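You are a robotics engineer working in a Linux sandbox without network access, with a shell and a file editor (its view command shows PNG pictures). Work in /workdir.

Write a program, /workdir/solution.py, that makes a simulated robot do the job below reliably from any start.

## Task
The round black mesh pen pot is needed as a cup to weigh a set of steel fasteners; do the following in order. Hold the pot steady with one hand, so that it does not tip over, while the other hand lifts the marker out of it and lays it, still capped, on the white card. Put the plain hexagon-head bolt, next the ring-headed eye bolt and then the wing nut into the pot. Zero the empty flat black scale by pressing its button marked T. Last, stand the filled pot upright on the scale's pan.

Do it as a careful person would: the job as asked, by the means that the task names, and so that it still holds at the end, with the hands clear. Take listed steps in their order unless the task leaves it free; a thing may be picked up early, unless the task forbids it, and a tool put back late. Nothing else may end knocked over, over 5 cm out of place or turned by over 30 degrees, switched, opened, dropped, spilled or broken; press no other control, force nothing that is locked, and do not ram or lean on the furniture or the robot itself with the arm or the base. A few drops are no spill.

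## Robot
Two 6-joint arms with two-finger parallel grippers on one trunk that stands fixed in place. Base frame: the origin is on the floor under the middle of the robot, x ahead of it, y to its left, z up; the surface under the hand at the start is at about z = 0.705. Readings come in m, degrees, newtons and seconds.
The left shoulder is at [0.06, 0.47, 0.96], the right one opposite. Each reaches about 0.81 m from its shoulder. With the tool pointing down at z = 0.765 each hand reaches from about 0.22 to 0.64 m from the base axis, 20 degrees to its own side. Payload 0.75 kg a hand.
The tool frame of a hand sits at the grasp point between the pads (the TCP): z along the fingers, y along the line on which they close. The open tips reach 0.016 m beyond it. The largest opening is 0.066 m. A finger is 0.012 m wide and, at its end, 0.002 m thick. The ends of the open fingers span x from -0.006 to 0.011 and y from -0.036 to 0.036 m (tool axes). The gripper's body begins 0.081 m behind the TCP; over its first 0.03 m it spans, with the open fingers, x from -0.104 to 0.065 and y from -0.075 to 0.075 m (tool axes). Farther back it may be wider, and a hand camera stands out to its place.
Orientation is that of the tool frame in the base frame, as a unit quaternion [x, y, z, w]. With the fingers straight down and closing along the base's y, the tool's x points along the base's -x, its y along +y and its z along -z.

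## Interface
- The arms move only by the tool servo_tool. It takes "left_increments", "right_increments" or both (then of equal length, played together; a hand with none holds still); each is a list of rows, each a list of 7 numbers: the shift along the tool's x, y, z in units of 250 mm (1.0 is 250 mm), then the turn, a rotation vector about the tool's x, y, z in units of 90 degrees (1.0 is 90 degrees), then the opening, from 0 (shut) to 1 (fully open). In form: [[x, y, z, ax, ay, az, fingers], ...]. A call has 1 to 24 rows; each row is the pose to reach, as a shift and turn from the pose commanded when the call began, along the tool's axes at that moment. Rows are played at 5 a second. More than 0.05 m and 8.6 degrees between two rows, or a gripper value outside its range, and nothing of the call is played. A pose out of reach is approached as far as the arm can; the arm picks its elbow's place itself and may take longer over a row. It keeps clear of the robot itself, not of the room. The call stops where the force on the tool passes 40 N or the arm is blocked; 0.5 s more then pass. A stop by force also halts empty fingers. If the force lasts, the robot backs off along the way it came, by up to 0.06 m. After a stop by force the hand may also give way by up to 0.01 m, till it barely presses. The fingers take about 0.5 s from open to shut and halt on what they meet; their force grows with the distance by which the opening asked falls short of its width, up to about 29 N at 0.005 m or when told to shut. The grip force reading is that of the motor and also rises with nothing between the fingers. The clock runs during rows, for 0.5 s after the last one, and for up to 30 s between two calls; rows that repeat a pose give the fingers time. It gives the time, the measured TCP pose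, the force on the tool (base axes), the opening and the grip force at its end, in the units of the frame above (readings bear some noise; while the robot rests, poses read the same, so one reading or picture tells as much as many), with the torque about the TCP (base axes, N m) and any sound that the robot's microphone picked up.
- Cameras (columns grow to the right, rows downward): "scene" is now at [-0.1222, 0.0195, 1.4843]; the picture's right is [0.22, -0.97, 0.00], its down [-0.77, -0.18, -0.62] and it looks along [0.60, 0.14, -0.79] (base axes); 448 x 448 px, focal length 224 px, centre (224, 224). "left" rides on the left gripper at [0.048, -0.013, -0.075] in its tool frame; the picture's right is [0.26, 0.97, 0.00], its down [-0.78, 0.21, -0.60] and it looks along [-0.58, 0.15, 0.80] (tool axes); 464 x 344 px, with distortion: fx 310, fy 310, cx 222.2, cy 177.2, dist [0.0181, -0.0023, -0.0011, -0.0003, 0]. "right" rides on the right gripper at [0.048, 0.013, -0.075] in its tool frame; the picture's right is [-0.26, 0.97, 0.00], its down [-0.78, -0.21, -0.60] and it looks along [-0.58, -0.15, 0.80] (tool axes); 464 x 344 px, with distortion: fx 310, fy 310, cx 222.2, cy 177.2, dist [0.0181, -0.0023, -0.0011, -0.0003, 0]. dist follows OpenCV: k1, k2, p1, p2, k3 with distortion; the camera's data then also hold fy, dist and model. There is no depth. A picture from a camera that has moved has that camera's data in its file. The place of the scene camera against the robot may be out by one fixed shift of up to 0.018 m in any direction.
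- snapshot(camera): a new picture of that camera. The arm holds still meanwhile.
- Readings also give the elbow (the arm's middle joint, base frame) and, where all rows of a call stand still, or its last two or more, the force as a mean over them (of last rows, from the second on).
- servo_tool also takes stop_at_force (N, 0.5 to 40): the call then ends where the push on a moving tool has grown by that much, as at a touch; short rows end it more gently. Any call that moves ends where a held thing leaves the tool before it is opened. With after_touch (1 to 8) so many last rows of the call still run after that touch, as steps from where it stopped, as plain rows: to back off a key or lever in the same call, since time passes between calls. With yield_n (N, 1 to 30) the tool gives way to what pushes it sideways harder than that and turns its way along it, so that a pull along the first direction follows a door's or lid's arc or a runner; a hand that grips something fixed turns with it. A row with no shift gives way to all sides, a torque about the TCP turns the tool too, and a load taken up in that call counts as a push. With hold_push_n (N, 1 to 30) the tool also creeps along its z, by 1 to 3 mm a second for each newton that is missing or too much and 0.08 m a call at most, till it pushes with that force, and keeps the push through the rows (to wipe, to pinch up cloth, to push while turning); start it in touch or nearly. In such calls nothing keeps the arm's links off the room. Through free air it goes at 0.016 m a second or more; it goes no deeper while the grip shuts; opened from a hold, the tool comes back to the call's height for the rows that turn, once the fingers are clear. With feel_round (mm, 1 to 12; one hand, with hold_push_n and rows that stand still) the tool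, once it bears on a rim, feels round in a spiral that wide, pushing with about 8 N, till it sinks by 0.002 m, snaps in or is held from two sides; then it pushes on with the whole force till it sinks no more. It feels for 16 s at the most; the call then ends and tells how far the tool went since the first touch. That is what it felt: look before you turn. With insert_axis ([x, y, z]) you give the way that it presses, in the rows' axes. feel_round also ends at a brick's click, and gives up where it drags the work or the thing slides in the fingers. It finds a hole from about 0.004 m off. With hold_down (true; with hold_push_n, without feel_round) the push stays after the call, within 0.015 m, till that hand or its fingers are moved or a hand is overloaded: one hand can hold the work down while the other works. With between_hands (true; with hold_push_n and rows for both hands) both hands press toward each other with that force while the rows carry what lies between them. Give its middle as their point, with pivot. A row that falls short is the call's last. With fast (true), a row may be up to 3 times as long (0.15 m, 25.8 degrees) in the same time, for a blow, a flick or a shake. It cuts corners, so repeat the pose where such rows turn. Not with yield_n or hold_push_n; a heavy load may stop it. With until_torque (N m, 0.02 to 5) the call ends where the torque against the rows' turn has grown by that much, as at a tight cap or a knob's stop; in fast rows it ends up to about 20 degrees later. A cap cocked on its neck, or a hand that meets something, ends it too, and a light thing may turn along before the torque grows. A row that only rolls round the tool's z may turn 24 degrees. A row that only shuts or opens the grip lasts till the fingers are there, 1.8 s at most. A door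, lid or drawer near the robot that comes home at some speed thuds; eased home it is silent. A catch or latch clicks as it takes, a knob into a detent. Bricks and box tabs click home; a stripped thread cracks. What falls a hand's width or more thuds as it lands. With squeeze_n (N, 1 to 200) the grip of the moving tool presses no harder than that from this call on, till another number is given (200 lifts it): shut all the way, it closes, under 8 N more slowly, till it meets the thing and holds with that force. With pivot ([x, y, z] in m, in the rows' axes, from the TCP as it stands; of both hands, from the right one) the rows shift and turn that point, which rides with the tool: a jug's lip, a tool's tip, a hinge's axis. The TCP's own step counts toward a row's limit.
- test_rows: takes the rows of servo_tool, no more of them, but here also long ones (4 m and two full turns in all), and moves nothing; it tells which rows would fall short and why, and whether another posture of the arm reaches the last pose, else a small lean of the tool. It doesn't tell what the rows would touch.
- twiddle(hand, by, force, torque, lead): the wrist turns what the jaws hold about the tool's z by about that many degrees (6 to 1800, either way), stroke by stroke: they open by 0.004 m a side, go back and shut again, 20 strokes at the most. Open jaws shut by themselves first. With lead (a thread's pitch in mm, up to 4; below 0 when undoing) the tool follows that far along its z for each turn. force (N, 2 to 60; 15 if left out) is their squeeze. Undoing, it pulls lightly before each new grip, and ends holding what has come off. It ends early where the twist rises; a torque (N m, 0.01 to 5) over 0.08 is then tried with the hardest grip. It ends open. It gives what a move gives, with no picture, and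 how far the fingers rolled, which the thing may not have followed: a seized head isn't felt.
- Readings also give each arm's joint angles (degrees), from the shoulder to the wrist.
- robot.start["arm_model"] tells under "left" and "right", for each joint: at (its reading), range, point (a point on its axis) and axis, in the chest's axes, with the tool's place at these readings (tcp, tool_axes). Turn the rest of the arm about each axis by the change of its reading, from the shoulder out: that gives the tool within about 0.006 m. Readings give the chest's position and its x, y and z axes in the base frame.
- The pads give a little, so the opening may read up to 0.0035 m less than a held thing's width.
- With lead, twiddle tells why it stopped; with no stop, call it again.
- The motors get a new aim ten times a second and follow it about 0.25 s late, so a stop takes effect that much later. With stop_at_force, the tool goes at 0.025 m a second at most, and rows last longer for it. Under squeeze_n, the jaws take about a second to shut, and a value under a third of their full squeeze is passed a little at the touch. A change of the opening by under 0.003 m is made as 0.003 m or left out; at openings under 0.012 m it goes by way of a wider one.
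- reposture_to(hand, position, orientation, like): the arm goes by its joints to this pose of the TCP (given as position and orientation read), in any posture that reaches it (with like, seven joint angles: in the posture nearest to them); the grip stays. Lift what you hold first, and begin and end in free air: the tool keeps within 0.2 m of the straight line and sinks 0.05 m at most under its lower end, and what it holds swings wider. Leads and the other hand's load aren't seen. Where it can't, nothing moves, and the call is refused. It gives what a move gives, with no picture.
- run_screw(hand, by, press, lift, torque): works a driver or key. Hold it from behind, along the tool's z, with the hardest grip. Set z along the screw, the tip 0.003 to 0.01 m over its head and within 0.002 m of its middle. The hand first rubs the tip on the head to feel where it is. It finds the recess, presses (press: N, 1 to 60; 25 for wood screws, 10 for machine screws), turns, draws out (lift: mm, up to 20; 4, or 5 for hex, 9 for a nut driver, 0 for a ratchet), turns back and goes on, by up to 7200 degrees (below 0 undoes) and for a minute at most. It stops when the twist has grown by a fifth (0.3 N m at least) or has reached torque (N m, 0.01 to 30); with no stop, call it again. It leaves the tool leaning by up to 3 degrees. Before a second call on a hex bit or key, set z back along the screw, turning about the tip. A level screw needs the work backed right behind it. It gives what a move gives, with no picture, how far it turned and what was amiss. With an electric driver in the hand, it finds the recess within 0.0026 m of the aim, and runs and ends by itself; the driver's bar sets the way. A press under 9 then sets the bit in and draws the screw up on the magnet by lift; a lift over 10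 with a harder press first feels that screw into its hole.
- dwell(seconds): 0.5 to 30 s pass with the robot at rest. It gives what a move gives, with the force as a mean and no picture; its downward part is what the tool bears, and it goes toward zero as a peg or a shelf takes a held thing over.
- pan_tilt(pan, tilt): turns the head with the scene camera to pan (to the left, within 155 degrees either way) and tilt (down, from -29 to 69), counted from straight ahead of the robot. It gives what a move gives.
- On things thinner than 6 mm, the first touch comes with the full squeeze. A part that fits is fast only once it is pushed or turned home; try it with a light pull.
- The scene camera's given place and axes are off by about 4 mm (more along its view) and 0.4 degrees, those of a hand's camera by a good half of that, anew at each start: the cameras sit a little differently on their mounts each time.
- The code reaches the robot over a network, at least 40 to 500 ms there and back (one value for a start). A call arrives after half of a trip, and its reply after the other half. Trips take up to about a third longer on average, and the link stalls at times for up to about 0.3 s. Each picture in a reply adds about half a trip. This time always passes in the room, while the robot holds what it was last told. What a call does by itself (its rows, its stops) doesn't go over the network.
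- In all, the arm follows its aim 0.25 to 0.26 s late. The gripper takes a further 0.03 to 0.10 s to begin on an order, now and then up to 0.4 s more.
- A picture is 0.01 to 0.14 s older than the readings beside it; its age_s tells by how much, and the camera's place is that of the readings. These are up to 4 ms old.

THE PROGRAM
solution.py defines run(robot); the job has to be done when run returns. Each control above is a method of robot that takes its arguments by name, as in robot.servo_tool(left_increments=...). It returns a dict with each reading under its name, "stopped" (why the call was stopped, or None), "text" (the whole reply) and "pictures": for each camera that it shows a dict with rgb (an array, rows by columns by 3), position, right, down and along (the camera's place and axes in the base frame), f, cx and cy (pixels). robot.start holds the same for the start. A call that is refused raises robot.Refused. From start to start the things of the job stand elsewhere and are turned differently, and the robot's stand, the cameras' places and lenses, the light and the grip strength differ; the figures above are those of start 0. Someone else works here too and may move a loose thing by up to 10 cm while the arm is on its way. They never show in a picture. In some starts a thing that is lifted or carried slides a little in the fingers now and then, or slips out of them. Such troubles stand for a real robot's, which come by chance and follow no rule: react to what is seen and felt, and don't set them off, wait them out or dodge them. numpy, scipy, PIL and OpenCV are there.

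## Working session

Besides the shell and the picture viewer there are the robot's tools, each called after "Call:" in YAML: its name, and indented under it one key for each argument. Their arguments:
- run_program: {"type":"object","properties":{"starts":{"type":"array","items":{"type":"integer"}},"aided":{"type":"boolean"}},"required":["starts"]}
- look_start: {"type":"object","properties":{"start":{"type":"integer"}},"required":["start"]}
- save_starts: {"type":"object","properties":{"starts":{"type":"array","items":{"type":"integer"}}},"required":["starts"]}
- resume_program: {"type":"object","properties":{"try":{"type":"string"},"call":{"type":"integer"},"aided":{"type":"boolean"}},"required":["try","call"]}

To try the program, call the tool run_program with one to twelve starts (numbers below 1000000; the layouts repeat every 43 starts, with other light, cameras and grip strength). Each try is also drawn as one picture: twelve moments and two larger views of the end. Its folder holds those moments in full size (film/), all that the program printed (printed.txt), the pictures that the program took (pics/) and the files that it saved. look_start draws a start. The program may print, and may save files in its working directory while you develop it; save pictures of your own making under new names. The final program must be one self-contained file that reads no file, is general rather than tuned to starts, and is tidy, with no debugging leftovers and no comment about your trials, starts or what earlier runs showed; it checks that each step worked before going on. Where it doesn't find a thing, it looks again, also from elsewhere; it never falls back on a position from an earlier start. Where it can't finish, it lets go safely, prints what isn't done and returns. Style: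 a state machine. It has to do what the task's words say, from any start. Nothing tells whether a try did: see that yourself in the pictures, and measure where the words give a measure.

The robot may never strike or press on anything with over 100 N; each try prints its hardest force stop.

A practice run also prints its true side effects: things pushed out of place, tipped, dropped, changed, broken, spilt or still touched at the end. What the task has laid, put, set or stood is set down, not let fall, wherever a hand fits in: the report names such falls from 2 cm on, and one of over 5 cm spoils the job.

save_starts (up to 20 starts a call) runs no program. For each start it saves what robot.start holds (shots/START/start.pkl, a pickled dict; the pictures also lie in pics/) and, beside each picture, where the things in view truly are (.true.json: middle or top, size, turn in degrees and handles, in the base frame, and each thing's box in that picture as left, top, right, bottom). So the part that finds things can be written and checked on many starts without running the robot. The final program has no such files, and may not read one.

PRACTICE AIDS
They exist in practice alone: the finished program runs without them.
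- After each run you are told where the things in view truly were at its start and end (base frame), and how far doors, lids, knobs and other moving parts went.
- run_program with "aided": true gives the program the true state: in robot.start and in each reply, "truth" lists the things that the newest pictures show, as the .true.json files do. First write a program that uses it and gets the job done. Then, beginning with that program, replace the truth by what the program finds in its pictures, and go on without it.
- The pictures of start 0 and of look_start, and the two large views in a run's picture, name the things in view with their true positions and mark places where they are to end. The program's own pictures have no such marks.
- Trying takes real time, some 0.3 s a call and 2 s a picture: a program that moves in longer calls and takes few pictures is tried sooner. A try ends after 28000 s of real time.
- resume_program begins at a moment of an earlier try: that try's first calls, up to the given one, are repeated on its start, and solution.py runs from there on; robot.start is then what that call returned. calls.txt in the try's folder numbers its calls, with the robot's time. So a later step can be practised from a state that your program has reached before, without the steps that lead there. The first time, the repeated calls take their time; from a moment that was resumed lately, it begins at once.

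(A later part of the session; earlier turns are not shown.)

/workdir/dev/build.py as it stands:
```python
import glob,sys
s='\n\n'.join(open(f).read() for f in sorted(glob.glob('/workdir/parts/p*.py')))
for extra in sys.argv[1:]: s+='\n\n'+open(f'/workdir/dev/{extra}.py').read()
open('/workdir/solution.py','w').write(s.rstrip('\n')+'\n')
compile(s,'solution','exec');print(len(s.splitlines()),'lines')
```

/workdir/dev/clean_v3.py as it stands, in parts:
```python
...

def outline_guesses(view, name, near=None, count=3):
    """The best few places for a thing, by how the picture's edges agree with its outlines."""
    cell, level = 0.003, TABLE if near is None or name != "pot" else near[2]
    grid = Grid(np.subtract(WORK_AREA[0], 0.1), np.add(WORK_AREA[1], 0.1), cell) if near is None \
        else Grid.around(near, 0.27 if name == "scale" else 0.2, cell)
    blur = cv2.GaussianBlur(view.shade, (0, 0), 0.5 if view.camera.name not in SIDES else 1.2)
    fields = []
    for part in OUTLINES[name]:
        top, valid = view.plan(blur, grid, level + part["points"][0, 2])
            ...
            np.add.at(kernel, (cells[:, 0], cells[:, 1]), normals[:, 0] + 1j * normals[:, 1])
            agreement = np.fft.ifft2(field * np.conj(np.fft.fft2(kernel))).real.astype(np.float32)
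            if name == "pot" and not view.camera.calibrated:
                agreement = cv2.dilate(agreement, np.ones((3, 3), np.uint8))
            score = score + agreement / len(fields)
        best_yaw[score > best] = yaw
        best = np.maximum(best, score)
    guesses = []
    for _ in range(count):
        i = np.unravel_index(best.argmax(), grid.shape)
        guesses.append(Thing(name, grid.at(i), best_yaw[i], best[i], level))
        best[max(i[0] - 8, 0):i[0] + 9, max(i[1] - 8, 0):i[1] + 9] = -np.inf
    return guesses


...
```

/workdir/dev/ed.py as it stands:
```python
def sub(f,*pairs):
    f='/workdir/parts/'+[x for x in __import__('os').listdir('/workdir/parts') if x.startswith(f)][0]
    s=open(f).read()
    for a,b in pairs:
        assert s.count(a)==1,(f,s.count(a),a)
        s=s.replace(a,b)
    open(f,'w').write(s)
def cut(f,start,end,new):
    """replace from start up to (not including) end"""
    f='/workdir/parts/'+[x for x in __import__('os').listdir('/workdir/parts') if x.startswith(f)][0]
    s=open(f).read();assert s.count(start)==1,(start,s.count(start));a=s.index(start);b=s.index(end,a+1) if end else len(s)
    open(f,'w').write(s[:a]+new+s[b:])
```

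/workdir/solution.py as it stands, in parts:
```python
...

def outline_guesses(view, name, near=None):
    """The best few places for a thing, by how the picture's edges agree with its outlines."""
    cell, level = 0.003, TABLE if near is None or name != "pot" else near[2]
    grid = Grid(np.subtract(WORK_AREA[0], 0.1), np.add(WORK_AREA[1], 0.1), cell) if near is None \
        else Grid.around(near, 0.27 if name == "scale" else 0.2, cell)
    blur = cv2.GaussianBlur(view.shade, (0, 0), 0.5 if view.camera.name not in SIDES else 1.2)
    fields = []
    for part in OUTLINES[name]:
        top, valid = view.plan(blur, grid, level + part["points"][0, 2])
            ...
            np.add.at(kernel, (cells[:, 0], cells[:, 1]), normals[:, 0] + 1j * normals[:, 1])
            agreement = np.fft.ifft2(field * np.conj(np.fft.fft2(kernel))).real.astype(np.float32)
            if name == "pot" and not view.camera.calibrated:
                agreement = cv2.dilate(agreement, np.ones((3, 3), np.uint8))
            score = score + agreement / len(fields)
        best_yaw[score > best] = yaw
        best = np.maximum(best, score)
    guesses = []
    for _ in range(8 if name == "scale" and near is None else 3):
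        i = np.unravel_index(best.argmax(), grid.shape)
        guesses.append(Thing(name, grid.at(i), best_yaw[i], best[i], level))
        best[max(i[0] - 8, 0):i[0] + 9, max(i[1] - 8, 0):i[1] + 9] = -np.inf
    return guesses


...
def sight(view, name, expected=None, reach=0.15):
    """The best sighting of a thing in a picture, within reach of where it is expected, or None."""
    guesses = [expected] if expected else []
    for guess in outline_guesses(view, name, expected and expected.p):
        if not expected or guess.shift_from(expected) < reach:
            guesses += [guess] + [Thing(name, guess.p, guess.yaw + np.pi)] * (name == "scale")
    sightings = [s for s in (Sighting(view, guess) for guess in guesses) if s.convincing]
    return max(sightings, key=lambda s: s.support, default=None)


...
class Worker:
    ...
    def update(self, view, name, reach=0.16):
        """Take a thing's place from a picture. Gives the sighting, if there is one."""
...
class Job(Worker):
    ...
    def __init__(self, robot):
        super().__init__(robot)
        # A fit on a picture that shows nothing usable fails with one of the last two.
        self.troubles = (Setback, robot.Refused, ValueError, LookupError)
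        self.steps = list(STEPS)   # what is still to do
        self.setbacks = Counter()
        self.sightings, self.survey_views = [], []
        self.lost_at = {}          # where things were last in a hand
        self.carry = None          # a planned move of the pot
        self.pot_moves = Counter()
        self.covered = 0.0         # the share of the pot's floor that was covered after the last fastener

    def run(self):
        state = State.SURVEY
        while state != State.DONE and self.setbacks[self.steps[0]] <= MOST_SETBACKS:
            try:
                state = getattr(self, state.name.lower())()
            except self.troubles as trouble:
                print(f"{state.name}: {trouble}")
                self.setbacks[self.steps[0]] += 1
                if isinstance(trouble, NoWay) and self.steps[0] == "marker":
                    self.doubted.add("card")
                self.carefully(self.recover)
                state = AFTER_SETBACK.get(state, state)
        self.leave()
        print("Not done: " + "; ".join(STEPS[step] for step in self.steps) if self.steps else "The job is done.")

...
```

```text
    state = getattr(self, state.name.lower())()
  File "solution.py", line 2256, in check_marker
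    marker = self.things["marker"] = marker_lying(view, card.p)
                                     ~~~~~~~~~~~~^^^^^^^^^^^^^^
  File "solution.py", line 904, in marker_lying
    guesses = [(*guess.point(along, 0)[:2], guess.yaw + half) for guess in outline_guesses(view, "marker", near, 4)
                                                                           ~~~~~~~~~~~~~~~^^^^^^^^^^^^^^^^^^^^^^^^^
TypeError: outline_guesses() takes from 2 to 3 positional arguments but 4 were given

start 433: the program crashed; ended at 238 s after 82 calls; force stops 0; side effects: pen pot is still touched; picture: runs/042_start433/film.png
truly, at the start (base frame, m): pen pot middle [0.495, 0.071, 0.754], turned -45.0 degrees; test card middle [0.309, -0.087, 0.706], turned -59.0 degrees; bolt middle [0.402, 0.008, 0.714], turned 76.0 degrees; eye bolt middle [0.481, -0.045, 0.709], turned -75.0 degrees; wing nut middle [0.584, 0.167, 0.715], turned 39.0 degrees; parts scale pan top [0.324, 0.225, 0.723], turned -45.0 degrees; parts scale middle [0.311, 0.212, 0.714], turned -45.0 degrees; scanner power key middle [0.713, -0.08, 0.775], slid to -0.0 (shut 0.0, open 0.002)
truly, at the end (base frame, m): pen pot middle [0.495, 0.072, 0.755], turned -48.0 degrees; marker middle [0.311, -0.081, 0.716], turned 29.0 degrees; test card middle [0.31, -0.087, 0.706], turned -59.0 degrees; bolt middle [0.402, 0.008, 0.714], turned 76.0 degrees; eye bolt middle [0.481, -0.045, 0.709], turned -75.0 degrees; wing nut middle [0.584, 0.167, 0.715], turned 39.0 degrees; parts scale pan top [0.324, 0.225, 0.723], turned -45.0 degrees; marker cap middle [0.335, -0.126, 0.716], turned 29.0 degrees; parts scale middle [0.311, 0.212, 0.714], turned -45.0 degrees; red scanner panel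 middle [0.828, -0.022, 0.755], turned -45.0 degrees; battery pack middle [0.87, 0.084, 0.789], turned -45.0 degrees
truly, parts that move: scanner power key slides from 0 (shut) to 2 (open) mm: -0 at the start, -0 to -0 on the way, -0 at the end; laptop space key slides from 0 (shut) to 2 (open) mm: -0 at the start, -0 to -0 on the way, -0 at the end; laptop lid turns from 0 (shut) to 110 (open) degrees: 110.2 at the start, 110.2 to 110.2 on the way, 110.2 at the end; parts scale tare button slides from 0 (shut) to 2 (open) mm: -0 at the start, -0 to -0 on the way, -0 at the end; battery latch turns from 0 (shut) to 90 (open) degrees: 0 at the start, 0 to 0 on the way, 0 at the end; scanner scan key slides from 0 (shut) to 2 (open) mm: -0 at the start, -0 to -0 on the way, -0 at the end; laptop enter key slides from 0 (shut) to 2 (open) mm: -0 at the start, -0 to -0 on the way, -0 at the end; laptop power key slides from 0 (shut) to 2 (open) mm: -0 at the start, -0 to -0 on the way, -0 at the end
Traceback (most recent call last):
  File "solution.py", line 2443, in run
    Job(robot).run()
    ~~~~~~~~~~~~~~^^
  File "solution.py", line 2060, in run
    state = getattr(self, state.name.lower())()
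  File "solution.py", line 2256, in check_marker
    marker = self.things["marker"] = marker_lying(view, card.p)
                                     ~~~~~~~~~~~~^^^^^^^^^^^^^^
  File "solution.py", line 904, in marker_lying
    guesses = [(*guess.point(along, 0)[:2], guess.yaw + half) for guess in outline_guesses(view, "marker", near, 4)
                                                                           ~~~~~~~~~~~~~~~^^^^^^^^^^^^^^^^^^^^^^^^^
TypeError: outline_guesses() takes from 2 to 3 positional arguments but 4 were given

start 434: the program crashed; ended at 258 s after 84 calls; force stops 0; side effects: pen pot is still touched; picture: runs/042_start434/film.png
truly, at the start (base frame, m): pen pot middle [0.495, 0.071, 0.754], turned -45.0 degrees; marker middle [0.487, 0.063, 0.768], turned -135.0 degrees; test card middle [0.36, 0.009, 0.706], turned 121.0 degrees; bolt middle [0.502, -0.167, 0.714], turned -59.0 degrees; eye bolt middle [0.603, -0.105, 0.709], turned -87.0 degrees; wing nut middle [0.63, 0.196, 0.715], turned -122.0 degrees; parts scale pan top [0.324, 0.225, 0.723], turned -45.0 degrees; marker cap middle [0.473, 0.049, 0.816], turned -135.0 degrees; parts scale middle [0.311, 0.212, 0.714], turned -45.0 degrees
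truly, at the end (base frame, m): pen pot middle [0.497, 0.065, 0.754], turned -38.0 degrees; marker middle [0.352, 0.013, 0.716], turned -142.0 degrees; test card middle [0.36, 0.01, 0.706], turned 121.0 degrees; bolt middle [0.502, -0.167, 0.714], turned -59.0 degrees; eye bolt middle [0.603, -0.105, 0.709], turned -87.0 degrees; parts scale tare button middle [0.289, 0.112, 0.724], slid to -0.0 (shut 0.0, open 0.002); parts scale pan top [0.324, 0.225, 0.723], turned -45.0 degrees; marker cap middle [0.385, -0.027, 0.716], turned -142.0 degrees; scanner power key middle [0.713, -0.08, 0.775], slid to -0.0 (shut 0.0, open 0.002); scanner scan key middle [0.742, -0.052, 0.775], slid to -0.0 (shut 0.0, open 0.002); parts scale middle [0.311, 0.212, 0.714], turned -45.0 degrees; red scanner panel middle [0.828, -0.022, 0.755], turned -45.0 degrees; battery pack middle [0.87, 0.084, 0.789], turned -45.0 degrees; laptop enter key middle [0.483, 0.496, 0.738], slid to -0.0 (shut 0.0, open 0.002)
truly, parts that move: laptop space key slides from 0 (shut) to 2 (open) mm: -0 at the start, -0 to -0 on the way, -0 at the end; laptop lid turns from 0 (shut) to 110 (open) degrees: 110.2 at the start, 110.2 to 110.2 on the way, 110.2 at the end; laptop enter key slides from 0 (shut) to 2 (open) mm: -0 at the start, -0 to -0 on the way, -0 at the end; parts scale tare button slides from 0 (shut) to 2 (open) mm: -0 at the start, -0 to -0 on the way, -0 at the end; scanner power key slides from 0 (shut) to 2 (open) mm: -0 at the start, -0 to -0 on the way, -0 at the end; scanner scan key slides from 0 (shut) to 2 (open) mm: -0 at the start, -0 to -0 on the way, -0 at the end; battery latch turns from 0 (shut) to 90 (open) degrees: 0 at the start, 0 to 0 on the way, 0 at the end; laptop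 power key slides from 0 (shut) to 2 (open) mm: -0 at the start, -0 to -0 on the way, -0 at the end
Traceback (most recent call last):
  File "solution.py", line 2443, in run
    Job(robot).run()
    ~~~~~~~~~~~~~~^^
  File "solution.py", line 2060, in run
    state = getattr(self, state.name.lower())()
  File "solution.py", line 2256, in check_marker
    marker = self.things["marker"] = marker_lying(view, card.p)
                                     ~~~~~~~~~~~~^^^^^^^^^^^^^^
  File "solution.py", line 904, in marker_lying
    guesses = [(*guess.point(along, 0)[:2], guess.yaw + half) for guess in outline_guesses(view, "marker", near, 4)
                                                                           ~~~~~~~~~~~~~~~^^^^^^^^^^^^^^^^^^^^^^^^^
TypeError: outline_guesses() takes from 2 to 3 positional arguments but 4 were given

start 435: the program crashed; ended at 270 s after 105 calls; force stops 0; side effects: pen pot is still touched; picture: runs/042_start435/film.png
truly, at the start (base frame, m): pen pot middle [0.45, -0.05, 0.754], turned -90.0 degrees; test card middle [0.258, 0.015, 0.706], turned -90.0 degrees; bolt middle [0.272, -0.291, 0.714], turned -174.0 degrees; eye bolt middle [0.428, -0.15, 0.709], turned 19.0 degrees; wing nut middle [0.619, -0.105, 0.715], turned -55.0 degrees; parts scale tare button middle [0.334, 0.125, 0.724], slid to -0.0 (shut 0.0, open 0.002); parts scale pan top [0.438, 0.18, 0.723], turned -90.0 degrees; marker cap middle [0.419, -0.05, 0.816], turned -180.0 degrees; scanner power key middle [0.498, -0.311, 0.775], slid to -0.0 (shut 0.0, open 0.002); parts scale middle [0.42, 0.18, 0.714], turned -90.0 degrees; scanner scan key middle [0.538, -0.311, 0.775], slid to -0.0 (shut 0.0, open 0.002)
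truly, at the end (base frame, m): pen pot middle [0.451, -0.051, 0.755], turned -88.0 degrees; marker middle [0.252, 0.021, 0.716], turned -158.0 degrees; test card middle [0.259, 0.018, 0.706], turned -89.0 degrees; bolt middle [0.272, -0.291, 0.714], turned -174.0 degrees; wing nut middle [0.619, -0.105, 0.715], turned -55.0 degrees; parts scale tare button middle [0.334, 0.125, 0.724], slid to -0.0 (shut 0.0, open 0.002); parts scale pan top [0.438, 0.18, 0.723], turned -90.0 degrees; marker cap middle [0.273, -0.026, 0.716], turned -158.0 degrees; parts scale middle [0.42, 0.18, 0.714], turned -90.0 degrees; scanner power key middle [0.498, -0.311, 0.775], slid to -0.0 (shut 0.0, open 0.002); scanner scan key middle [0.538, -0.311, 0.775], slid to -0.0 (shut 0.0, open 0.002); battery pack middle [0.725, -0.306, 0.789], turned -90.0 degrees; red scanner panel middle [0.62, -0.351, 0.755], turned -90.0 degrees
truly, parts that move: parts scale tare button slides from 0 (shut) to 2 (open) mm: -0 at the start, -0 to -0 on the way, -0 at the end; scanner power key slides from 0 (shut) to 2 (open) mm: -0 at the start, -0 to -0 on the way, -0 at the end; scanner scan key slides from 0 (shut) to 2 (open) mm: -0 at the start, -0 to -0 on the way, -0 at the end; battery latch turns from 0 (shut) to 90 (open) degrees: 0 at the start, 0 to 0 on the way, 0 at the end; laptop space key slides from 0 (shut) to 2 (open) mm: -0 at the start, -0 to -0 on the way, -0 at the end; laptop lid turns from 0 (shut) to 110 (open) degrees: 110.2 at the start, 110.2 to 110.2 on the way, 110.2 at the end; laptop enter key slides from 0 (shut) to 2 (open) mm: -0 at the start, -0 to -0 on the way, -0 at the end; laptop power key slides from 0 (shut) to 2 (open) mm: -0 at the start, -0 to -0 on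 the way, -0 at the end
TAKE_MARKER: the left hand has no way to take the marker beside the other hand
Traceback (most recent call last):
  File "solution.py", line 2443, in run
    Job(robot).run()
    ~~~~~~~~~~~~~~^^
  File "solution.py", line 2060, in run
    state = getattr(self, state.name.lower())()
  File "solution.py", line 2256, in check_marker
    marker = self.things["marker"] = marker_lying(view, card.p)
                                     ~~~~~~~~~~~~^^^^^^^^^^^^^^
  File "solution.py", line 904, in marker_lying
    guesses = [(*guess.point(along, 0)[:2], guess.yaw + half) for guess in outline_guesses(view, "marker", near, 4)
                                                                           ~~~~~~~~~~~~~~~^^^^^^^^^^^^^^^^^^^^^^^^^
TypeError: outline_guesses() takes from 2 to 3 positional arguments but 4 were given

start 436: the program crashed; ended at 240 s after 85 calls; force stops 0; side effects: pen pot is still touched; picture: runs/042_start436/film.png
truly, at the start (base frame, m): pen pot middle [0.45, -0.05, 0.754], turned -90.0 degrees; marker middle [0.439, -0.05, 0.768], turned -180.0 degrees; test card middle [0.244, -0.031, 0.706], turned 149.0 degrees; bolt middle [0.279, -0.151, 0.714], turned -51.0 degrees; eye bolt middle [0.525, -0.173, 0.709], turned -122.0 degrees; wing nut middle [0.517, 0.02, 0.715], turned 148.0 degrees; parts scale tare button middle [0.334, 0.125, 0.724], slid to -0.0 (shut 0.0, open 0.002); parts scale pan top [0.438, 0.18, 0.723], turned -90.0 degrees; marker cap middle [0.419, -0.05, 0.816], turned -180.0 degrees; parts scale middle [0.42, 0.18, 0.714], turned -90.0 degrees; scanner power key middle [0.498, -0.311, 0.775], slid to -0.0 (shut 0.0, open 0.002); scanner scan key middle [0.538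, -0.311, 0.775], slid to -0.0 (shut 0.0, open 0.002); battery latch middle [0.705, -0.306, 0.811], turned to 0.0 degrees (shut 0.0, open 90.0); red scanner panel middle [0.62, -0.351, 0.755], turned -90.0 degrees; battery pack middle [0.725, -0.306, 0.789], turned -90.0 degrees
truly, at the end (base frame, m): pen pot middle [0.452, -0.049, 0.755], turned -92.0 degrees; marker middle [0.237, -0.035, 0.716], turned 62.0 degrees; test card middle [0.241, -0.036, 0.706], turned 149.0 degrees; bolt middle [0.279, -0.151, 0.714], turned -51.0 degrees; eye bolt middle [0.525, -0.173, 0.709], turned -122.0 degrees; parts scale pan top [0.438, 0.18, 0.723], turned -90.0 degrees; marker cap middle [0.282, -0.06, 0.716], turned 62.0 degrees; scanner power key middle [0.498, -0.311, 0.775], slid to -0.0 (shut 0.0, open 0.002); parts scale middle [0.42, 0.18, 0.714], turned -90.0 degrees; scanner scan key middle [0.538, -0.311, 0.775], slid to -0.0 (shut 0.0, open 0.002); battery latch middle [0.705, -0.306, 0.811], turned to 0.0 degrees (shut 0.0, open 90.0); battery pack middle [0.725, -0.306, 0.789], turned -90.0 degrees; red scanner panel middle [0.62, -0.351, 0.755], turned -90.0 degrees
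truly, parts that move: parts scale tare button slides from 0 (shut) to 2 (open) mm: -0 at the start, -0 to -0 on the way, -0 at the end; scanner power key slides from 0 (shut) to 2 (open) mm: -0 at the start, -0 to -0 on the way, -0 at the end; scanner scan key slides from 0 (shut) to 2 (open) mm: -0 at the start, -0 to -0 on the way, -0 at the end; battery latch turns from 0 (shut) to 90 (open) degrees: 0 at the start, 0 to 0 on the way, 0 at the end; laptop space key slides from 0 (shut) to 2 (open) mm: -0 at the start, -0 to -0 on the way, -0 at the end; laptop enter key slides from 0 (shut) to 2 (open) mm: -0 at the start, -0 to -0 on the way, -0 at the end; laptop lid turns from 0 (shut) to 110 (open) degrees: 110.2 at the start, 110.2 to 110.2 on the way, 110.2 at the end; laptop power key slides from 0 (shut) to 2 (open) mm: -0 at the start, -0 to -0 on the way, -0 at the end
Traceback (most recent call last):
  File "solution.py", line 2443, in run
    Job(robot).run()
    ~~~~~~~~~~~~~~^^
  File "solution.py", line 2060, in run
    state = getattr(self, state.name.lower())()
  File "solution.py", line 2256, in check_marker
    marker = self.things["marker"] = marker_lying(view, card.p)
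                                     ~~~~~~~~~~~~^^^^^^^^^^^^^^
  File "solution.py", line 904, in marker_lying
    guesses = [(*guess.point(along, 0)[:2], guess.yaw + half) for guess in outline_guesses(view, "marker", near, 4)
                                                                           ~~~~~~~~~~~~~~~^^^^^^^^^^^^^^^^^^^^^^^^^
TypeError: outline_guesses() takes from 2 to 3 positional arguments but 4 were given

start 437: the program crashed; ended at 219 s after 86 calls; force stops 0; side effects: pen pot is still touched; picture: runs/042_start437/film.png
truly, at the start (base frame, m): pen pot middle [0.495, 0.071, 0.754], turned -45.0 degrees; marker middle [0.487, 0.063, 0.768], turned -135.0 degrees; test card middle [0.31, -0.066, 0.706], turned -123.0 degrees; bolt middle [0.445, -0.083, 0.714], turned -6.0 degrees; eye bolt middle [0.623, -0.186, 0.709], turned -86.0 degrees; wing nut middle [0.534, 0.207, 0.715], turned -48.0 degrees; parts scale pan top [0.324, 0.225, 0.723], turned -45.0 degrees; marker cap middle [0.473, 0.049, 0.816], turned -135.0 degrees; parts scale middle [0.311, 0.212, 0.714], turned -45.0 degrees
truly, at the end (base frame, m): pen pot middle [0.494, 0.067, 0.755], turned -39.0 degrees; marker middle [0.314, -0.058, 0.718], turned 72.0 degrees; test card middle [0.31, -0.064, 0.706], turned -123.0 degrees; bolt middle [0.445, -0.083, 0.714], turned -6.0 degrees; wing nut middle [0.534, 0.207, 0.715], turned -48.0 degrees; parts scale pan top [0.324, 0.225, 0.723], turned -45.0 degrees; marker cap middle [0.299, -0.107, 0.718], turned 72.0 degrees; parts scale middle [0.311, 0.212, 0.714], turned -45.0 degrees; red scanner panel middle [0.828, -0.021, 0.755], turned -45.0 degrees; battery pack middle [0.87,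 0.084, 0.789], turned -45.0 degrees
truly, parts that move: laptop space key slides from 0 (shut) to 2 (open) mm: -0 at the start, -0 to -0 on the way, -0 at the end; laptop enter key slides from 0 (shut) to 2 (open) mm: -0 at the start, -0 to -0 on the way, -0 at the end; laptop lid turns from 0 (shut) to 110 (open) degrees: 110.2 at the start, 110.2 to 110.2 on the way, 110.2 at the end; parts scale tare button slides from 0 (shut) to 2 (open) mm: -0 at the start, -0 to -0 on the way, -0 at the end; scanner power key slides from 0 (shut) to 2 (open) mm: -0 at the start, -0 to -0 on the way, -0 at the end; scanner scan key slides from 0 (shut) to 2 (open) mm: -0 at the start, -0 to -0 on the way, -0 at the end; battery latch turns from 0 (shut) to 90 (open) degrees: 0 at the start, 0 to 0 on the way, 0 at the end; laptop escape key slides from 0 (shut) to 2 (open) mm: -0 at the start, -0 to -0 on the way, -0 at the end
Traceback (most recent call last):
  File "solution.py", line 2443, in run
    Job(robot).run()
    ~~~~~~~~~~~~~~^^
  File "solution.py", line 2060, in run
    state = getattr(self, state.name.lower())()
  File "solution.py", line 2256, in check_marker
    marker = self.things["marker"] = marker_lying(view, card.p)
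                                     ~~~~~~~~~~~~^^^^^^^^^^^^^^
  File "solution.py", line 904, in marker_lying
    guesses = [(*guess.point(along, 0)[:2], guess.yaw + half) for guess in outline_guesses(view, "marker", near, 4)
                                                                           ~~~~~~~~~~~~~~~^^^^^^^^^^^^^^^^^^^^^^^^^
TypeError: outline_guesses() takes from 2 to 3 positional arguments but 4 were given
```

```bash
cd /workdir/dev; cat > e18.py <<'E'
from ed import *
sub('p2',('''def outline_guesses(view, name, near=None):''','''def outline_guesses(view, name, near=None, count=3):'''),
('''    for _ in range(8 if name == "scale" and near is None else 3):
''','''    for _ in range(count):
'''),
('''    for guess in outline_guesses(view, name, expected and expected.p):
''','''    for guess in outline_guesses(view, name, expected and expected.p, 8 if name == "scale" and not expected else 3):
'''))
sub('p8',('''        # A fit on a picture that shows nothing usable fails with one of the last two.
        self.troubles = (Setback, robot.Refused, ValueError, LookupError)
''',''),
('''            except self.troubles as trouble:
                print(f"{state.name}: {trouble}")''','''            except Exception as trouble:   # a refused call or a fit that fails is a setback like any other
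                print(f"{state.name}: {trouble}")'''),
('''                except self.troubles as trouble:
                    print(trouble)''','''                except Exception as trouble:
                    print(f"{action.__name__}: {trouble}")'''))
E
python3 e18.py; grep -n "troubles" ../parts/* *.py | grep -v clean_ | grep -v e18; cat > arity.py <<'E'
"""every call of a function, class or uniquely named method of solution.py must fit its signature"""
import ast,inspect,runpy,collections
src=open('/workdir/solution.py').read();G=runpy.run_path('/workdir/solution.py');tree=ast.parse(src)
funcs={n.name:G[n.name] for n in tree.body if isinstance(n,(ast.FunctionDef,ast.ClassDef))}
funcs.update({k:v for k,v in G.items() if isinstance(v,type) and hasattr(v,'_fields')})
meth=collections.defaultdict(list)
for c in tree.body:
    if isinstance(c,ast.ClassDef):
        for m in c.body:
            if isinstance(m,ast.FunctionDef):meth[m.name].append(inspect.getattr_static(G[c.name],m.name))
n=bad=0
for c in ast.walk(tree):
    if not isinstance(c,ast.Call) or any(isinstance(a,ast.Starred) for a in c.args) or any(k.arg is None for k in c.keywords):continue
    if isinstance(c.func,ast.Name) and c.func.id in funcs:cands=[(funcs[c.func.id],0)]
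    elif isinstance(c.func,ast.Attribute) and c.func.attr in meth:cands=[(getattr(m,'__func__',m),1) for m in meth[c.func.attr] if not isinstance(m,property)]
    else:continue
    ok=not cands
    for f,k in cands:
        try:inspect.signature(f).bind(*[0]*(len(c.args)+k),**{w.arg:0 for w in c.keywords});ok=True
        except TypeError:pass
        except ValueError:ok=True
    n+=1
    if not ok:bad+=1;print(c.lineno,ast.unparse(c)[:120])
print(n,'calls checked,',bad,'do not fit')
E
cd ..; echo "old build:"; python3 dev/arity.py; python3 dev/build.py; python3 dev/lint.py; python3 dev/arity.py; cp solution.py dev/clean_v5.py; diff dev/clean_v3.py dev/clean_v5.py
```

```text
old build:
1013 self.things.update({thing.name: thing for thing in found if thing.whole})
1677 self.readings.update(reply)
2073 self.alarms.clear()
2116 rough.update({s.thing.name: s.thing for s in self.sightings if s.view is scene})
2125 self.things.update(things)
2396 self.body.sounds.clear()
495 np.add.at(kernel, (cells[:, 0], cells[:, 1]), normals[:, 0] + 1j * normals[:, 1])
904 outline_guesses(view, 'marker', near, 4)
2060 state.name.lower()
816 calls checked, 9 do not fit
2441 lines
1013 self.things.update({thing.name: thing for thing in found if thing.whole})
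1677 self.readings.update(reply)
2071 self.alarms.clear()
2114 rough.update({s.thing.name: s.thing for s in self.sightings if s.view is scene})
2123 self.things.update(things)
2394 self.body.sounds.clear()
495 np.add.at(kernel, (cells[:, 0], cells[:, 1]), normals[:, 0] + 1j * normals[:, 1])
2058 state.name.lower()
816 calls checked, 8 do not fit
549a550
>         self.against_table = sample(view.shade, self.pixels + 3 * self.across)[:self.counts[0]] > 0.7
556c557,559
<         share = self.shares[0] if self.thing.name == "scale" else sum(self.counts) / max(self.in_sight, 1)
---
>         share = sum(self.counts) / max(self.in_sight, 1)
>         if self.thing.name == "scale":   # parts of larger dark things look like it, but have no bare table all round
>             share = self.shares[0] * self.against_table.sum() / max(self.counts[0], 1)
576c579
<     for guess in outline_guesses(view, name, expected and expected.p):
---
>     for guess in outline_guesses(view, name, expected and expected.p, 8 if name == "scale" and not expected else 3):
1143a1147,1152
> def beside_work_area(points):
>     """The space to both sides, which is never surveyed and where tall things may stand."""
>     return np.max([WORK_AREA[1][1] + 0.05 - np.abs(points[..., 1]), DECK_FRONT + 0.15 - points[..., 0],
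>                    points[..., 2] - TABLE - 0.32], axis=0)
> 
> 
1151a1161
>     usable[usable] = gap(place(p[usable], R[usable], hand_points(FULL_OPENING)), [beside_work_area]) > 0
1959,1960c1969,1971
<         What can roll is let go with the fingertips clear of the table, and comes to rest between the
<         fingers before they open wide and leave it slowly.
---
>         The pot may have slid down in the fingers, so the ground is felt for early. What can roll is let go
>         with the fingertips clear of the table, and comes to rest between the fingers before they open wide
>         and leave it slowly.
1962d1972
<         arm.lower(p, R, above=0.014, below=0.022, ease=0.004)
1963a1974
>         arm.lower(p, R, above=0.014 if rolls else 0.023, below=0.022, ease=0.004)
2035,2036d2045
<         # A fit on a picture that shows nothing usable fails with one of the last two.
<         self.troubles = (Setback, robot.Refused, ValueError, LookupError)
2050c2059
<             except self.troubles as trouble:
---
>             except Exception as trouble:   # a refused call or a fit that fails is a setback like any other
2071,2072c2080,2081
<                 except self.troubles as trouble:
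<                     print(trouble)
---
>                 except Exception as trouble:
>                     print(f"{action.__name__}: {trouble}")
```

Call:
run_program:
  starts: [465]
  aided: true

```text
start 465: the program ran to its end; ended at 578 s after 258 calls; force stops 0; side effects: none; picture: runs/043_start465/film.png
truly, at the start (base frame, m): pen pot middle [0.495, 0.071, 0.754], turned -45.0 degrees; marker middle [0.487, 0.063, 0.768], turned -135.0 degrees; test card middle [0.252, -0.018, 0.706], turned 49.0 degrees; bolt middle [0.429, -0.074, 0.714], turned -174.0 degrees; eye bolt middle [0.524, -0.128, 0.709], turned 27.0 degrees; wing nut middle [0.513, 0.278, 0.715], turned -169.0 degrees; parts scale pan top [0.324, 0.225, 0.723], turned -45.0 degrees; marker cap middle [0.473, 0.049, 0.816], turned -135.0 degrees; parts scale middle [0.311, 0.212, 0.714], turned -45.0 degrees; laptop enter key middle [0.483, 0.496, 0.738], slid to -0.0 (shut 0.0, open 0.002); laptop middle [0.386, 0.553, 0.725], turned -42.0 degrees; laptop space key middle [0.355, 0.561, 0.738], slid to -0.0 (shut 0.0, open 0.002); laptop lid middle [0.533, 0.671, 0.872], turned to 110.2 degrees (shut 0.0, open 110.0)
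truly, at the end (base frame, m): pen pot middle [0.323, 0.225, 0.772], turned -38.0 degrees; marker middle [0.254, 0.0, 0.718], turned 91.0 degrees; test card middle [0.252, -0.017, 0.706], turned 48.0 degrees; bolt middle [0.322, 0.217, 0.755], turned -77.0 degrees; eye bolt middle [0.33, 0.23, 0.756], turned -60.0 degrees; wing nut middle [0.347, 0.223, 0.738], turned 0.0 degrees; parts scale tare button middle [0.289, 0.112, 0.724], slid to -0.0 (shut 0.0, open 0.002); parts scale pan top [0.324, 0.225, 0.723], turned -45.0 degrees; laptop space key middle [0.355, 0.561, 0.738], slid to -0.0 (shut 0.0, open 0.002); laptop middle [0.386, 0.553, 0.725], turned -42.0 degrees; laptop lid middle [0.533, 0.671, 0.872], turned to 110.2 degrees (shut 0.0, open 110.0); parts scale middle [0.311, 0.212, 0.714], turned -45.0 degrees
truly, parts that move: laptop enter key slides from 0 (shut) to 2 (open) mm: -0 at the start, -0 to -0 on the way, -0 at the end; laptop space key slides from 0 (shut) to 2 (open) mm: -0 at the start, -0 to -0 on the way, -0 at the end; laptop lid turns from 0 (shut) to 110 (open) degrees: 110.2 at the start, 110.2 to 110.2 on the way, 110.2 at the end; laptop power key slides from 0 (shut) to 2 (open) mm: -0 at the start, -0 to -0 on the way, -0 at the end; parts scale tare button slides from 0 (shut) to 2 (open) mm: -0 at the start, -0 to 2 on the way, -0 at the end; scanner power key slides from 0 (shut) to 2 (open) mm: -0 at the start, -0 to -0 on the way, -0 at the end; scanner scan key slides from 0 (shut) to 2 (open) mm: -0 at the start, -0 to -0 on the way, -0 at the end; laptop escape key slides from 0 (shut) to 2 (open) mm: -0 at the start, -0 to -0 on the way, -0 at the end
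PICK_FASTENER: the right hand did not get hold of the eye bolt
The job is done.
```

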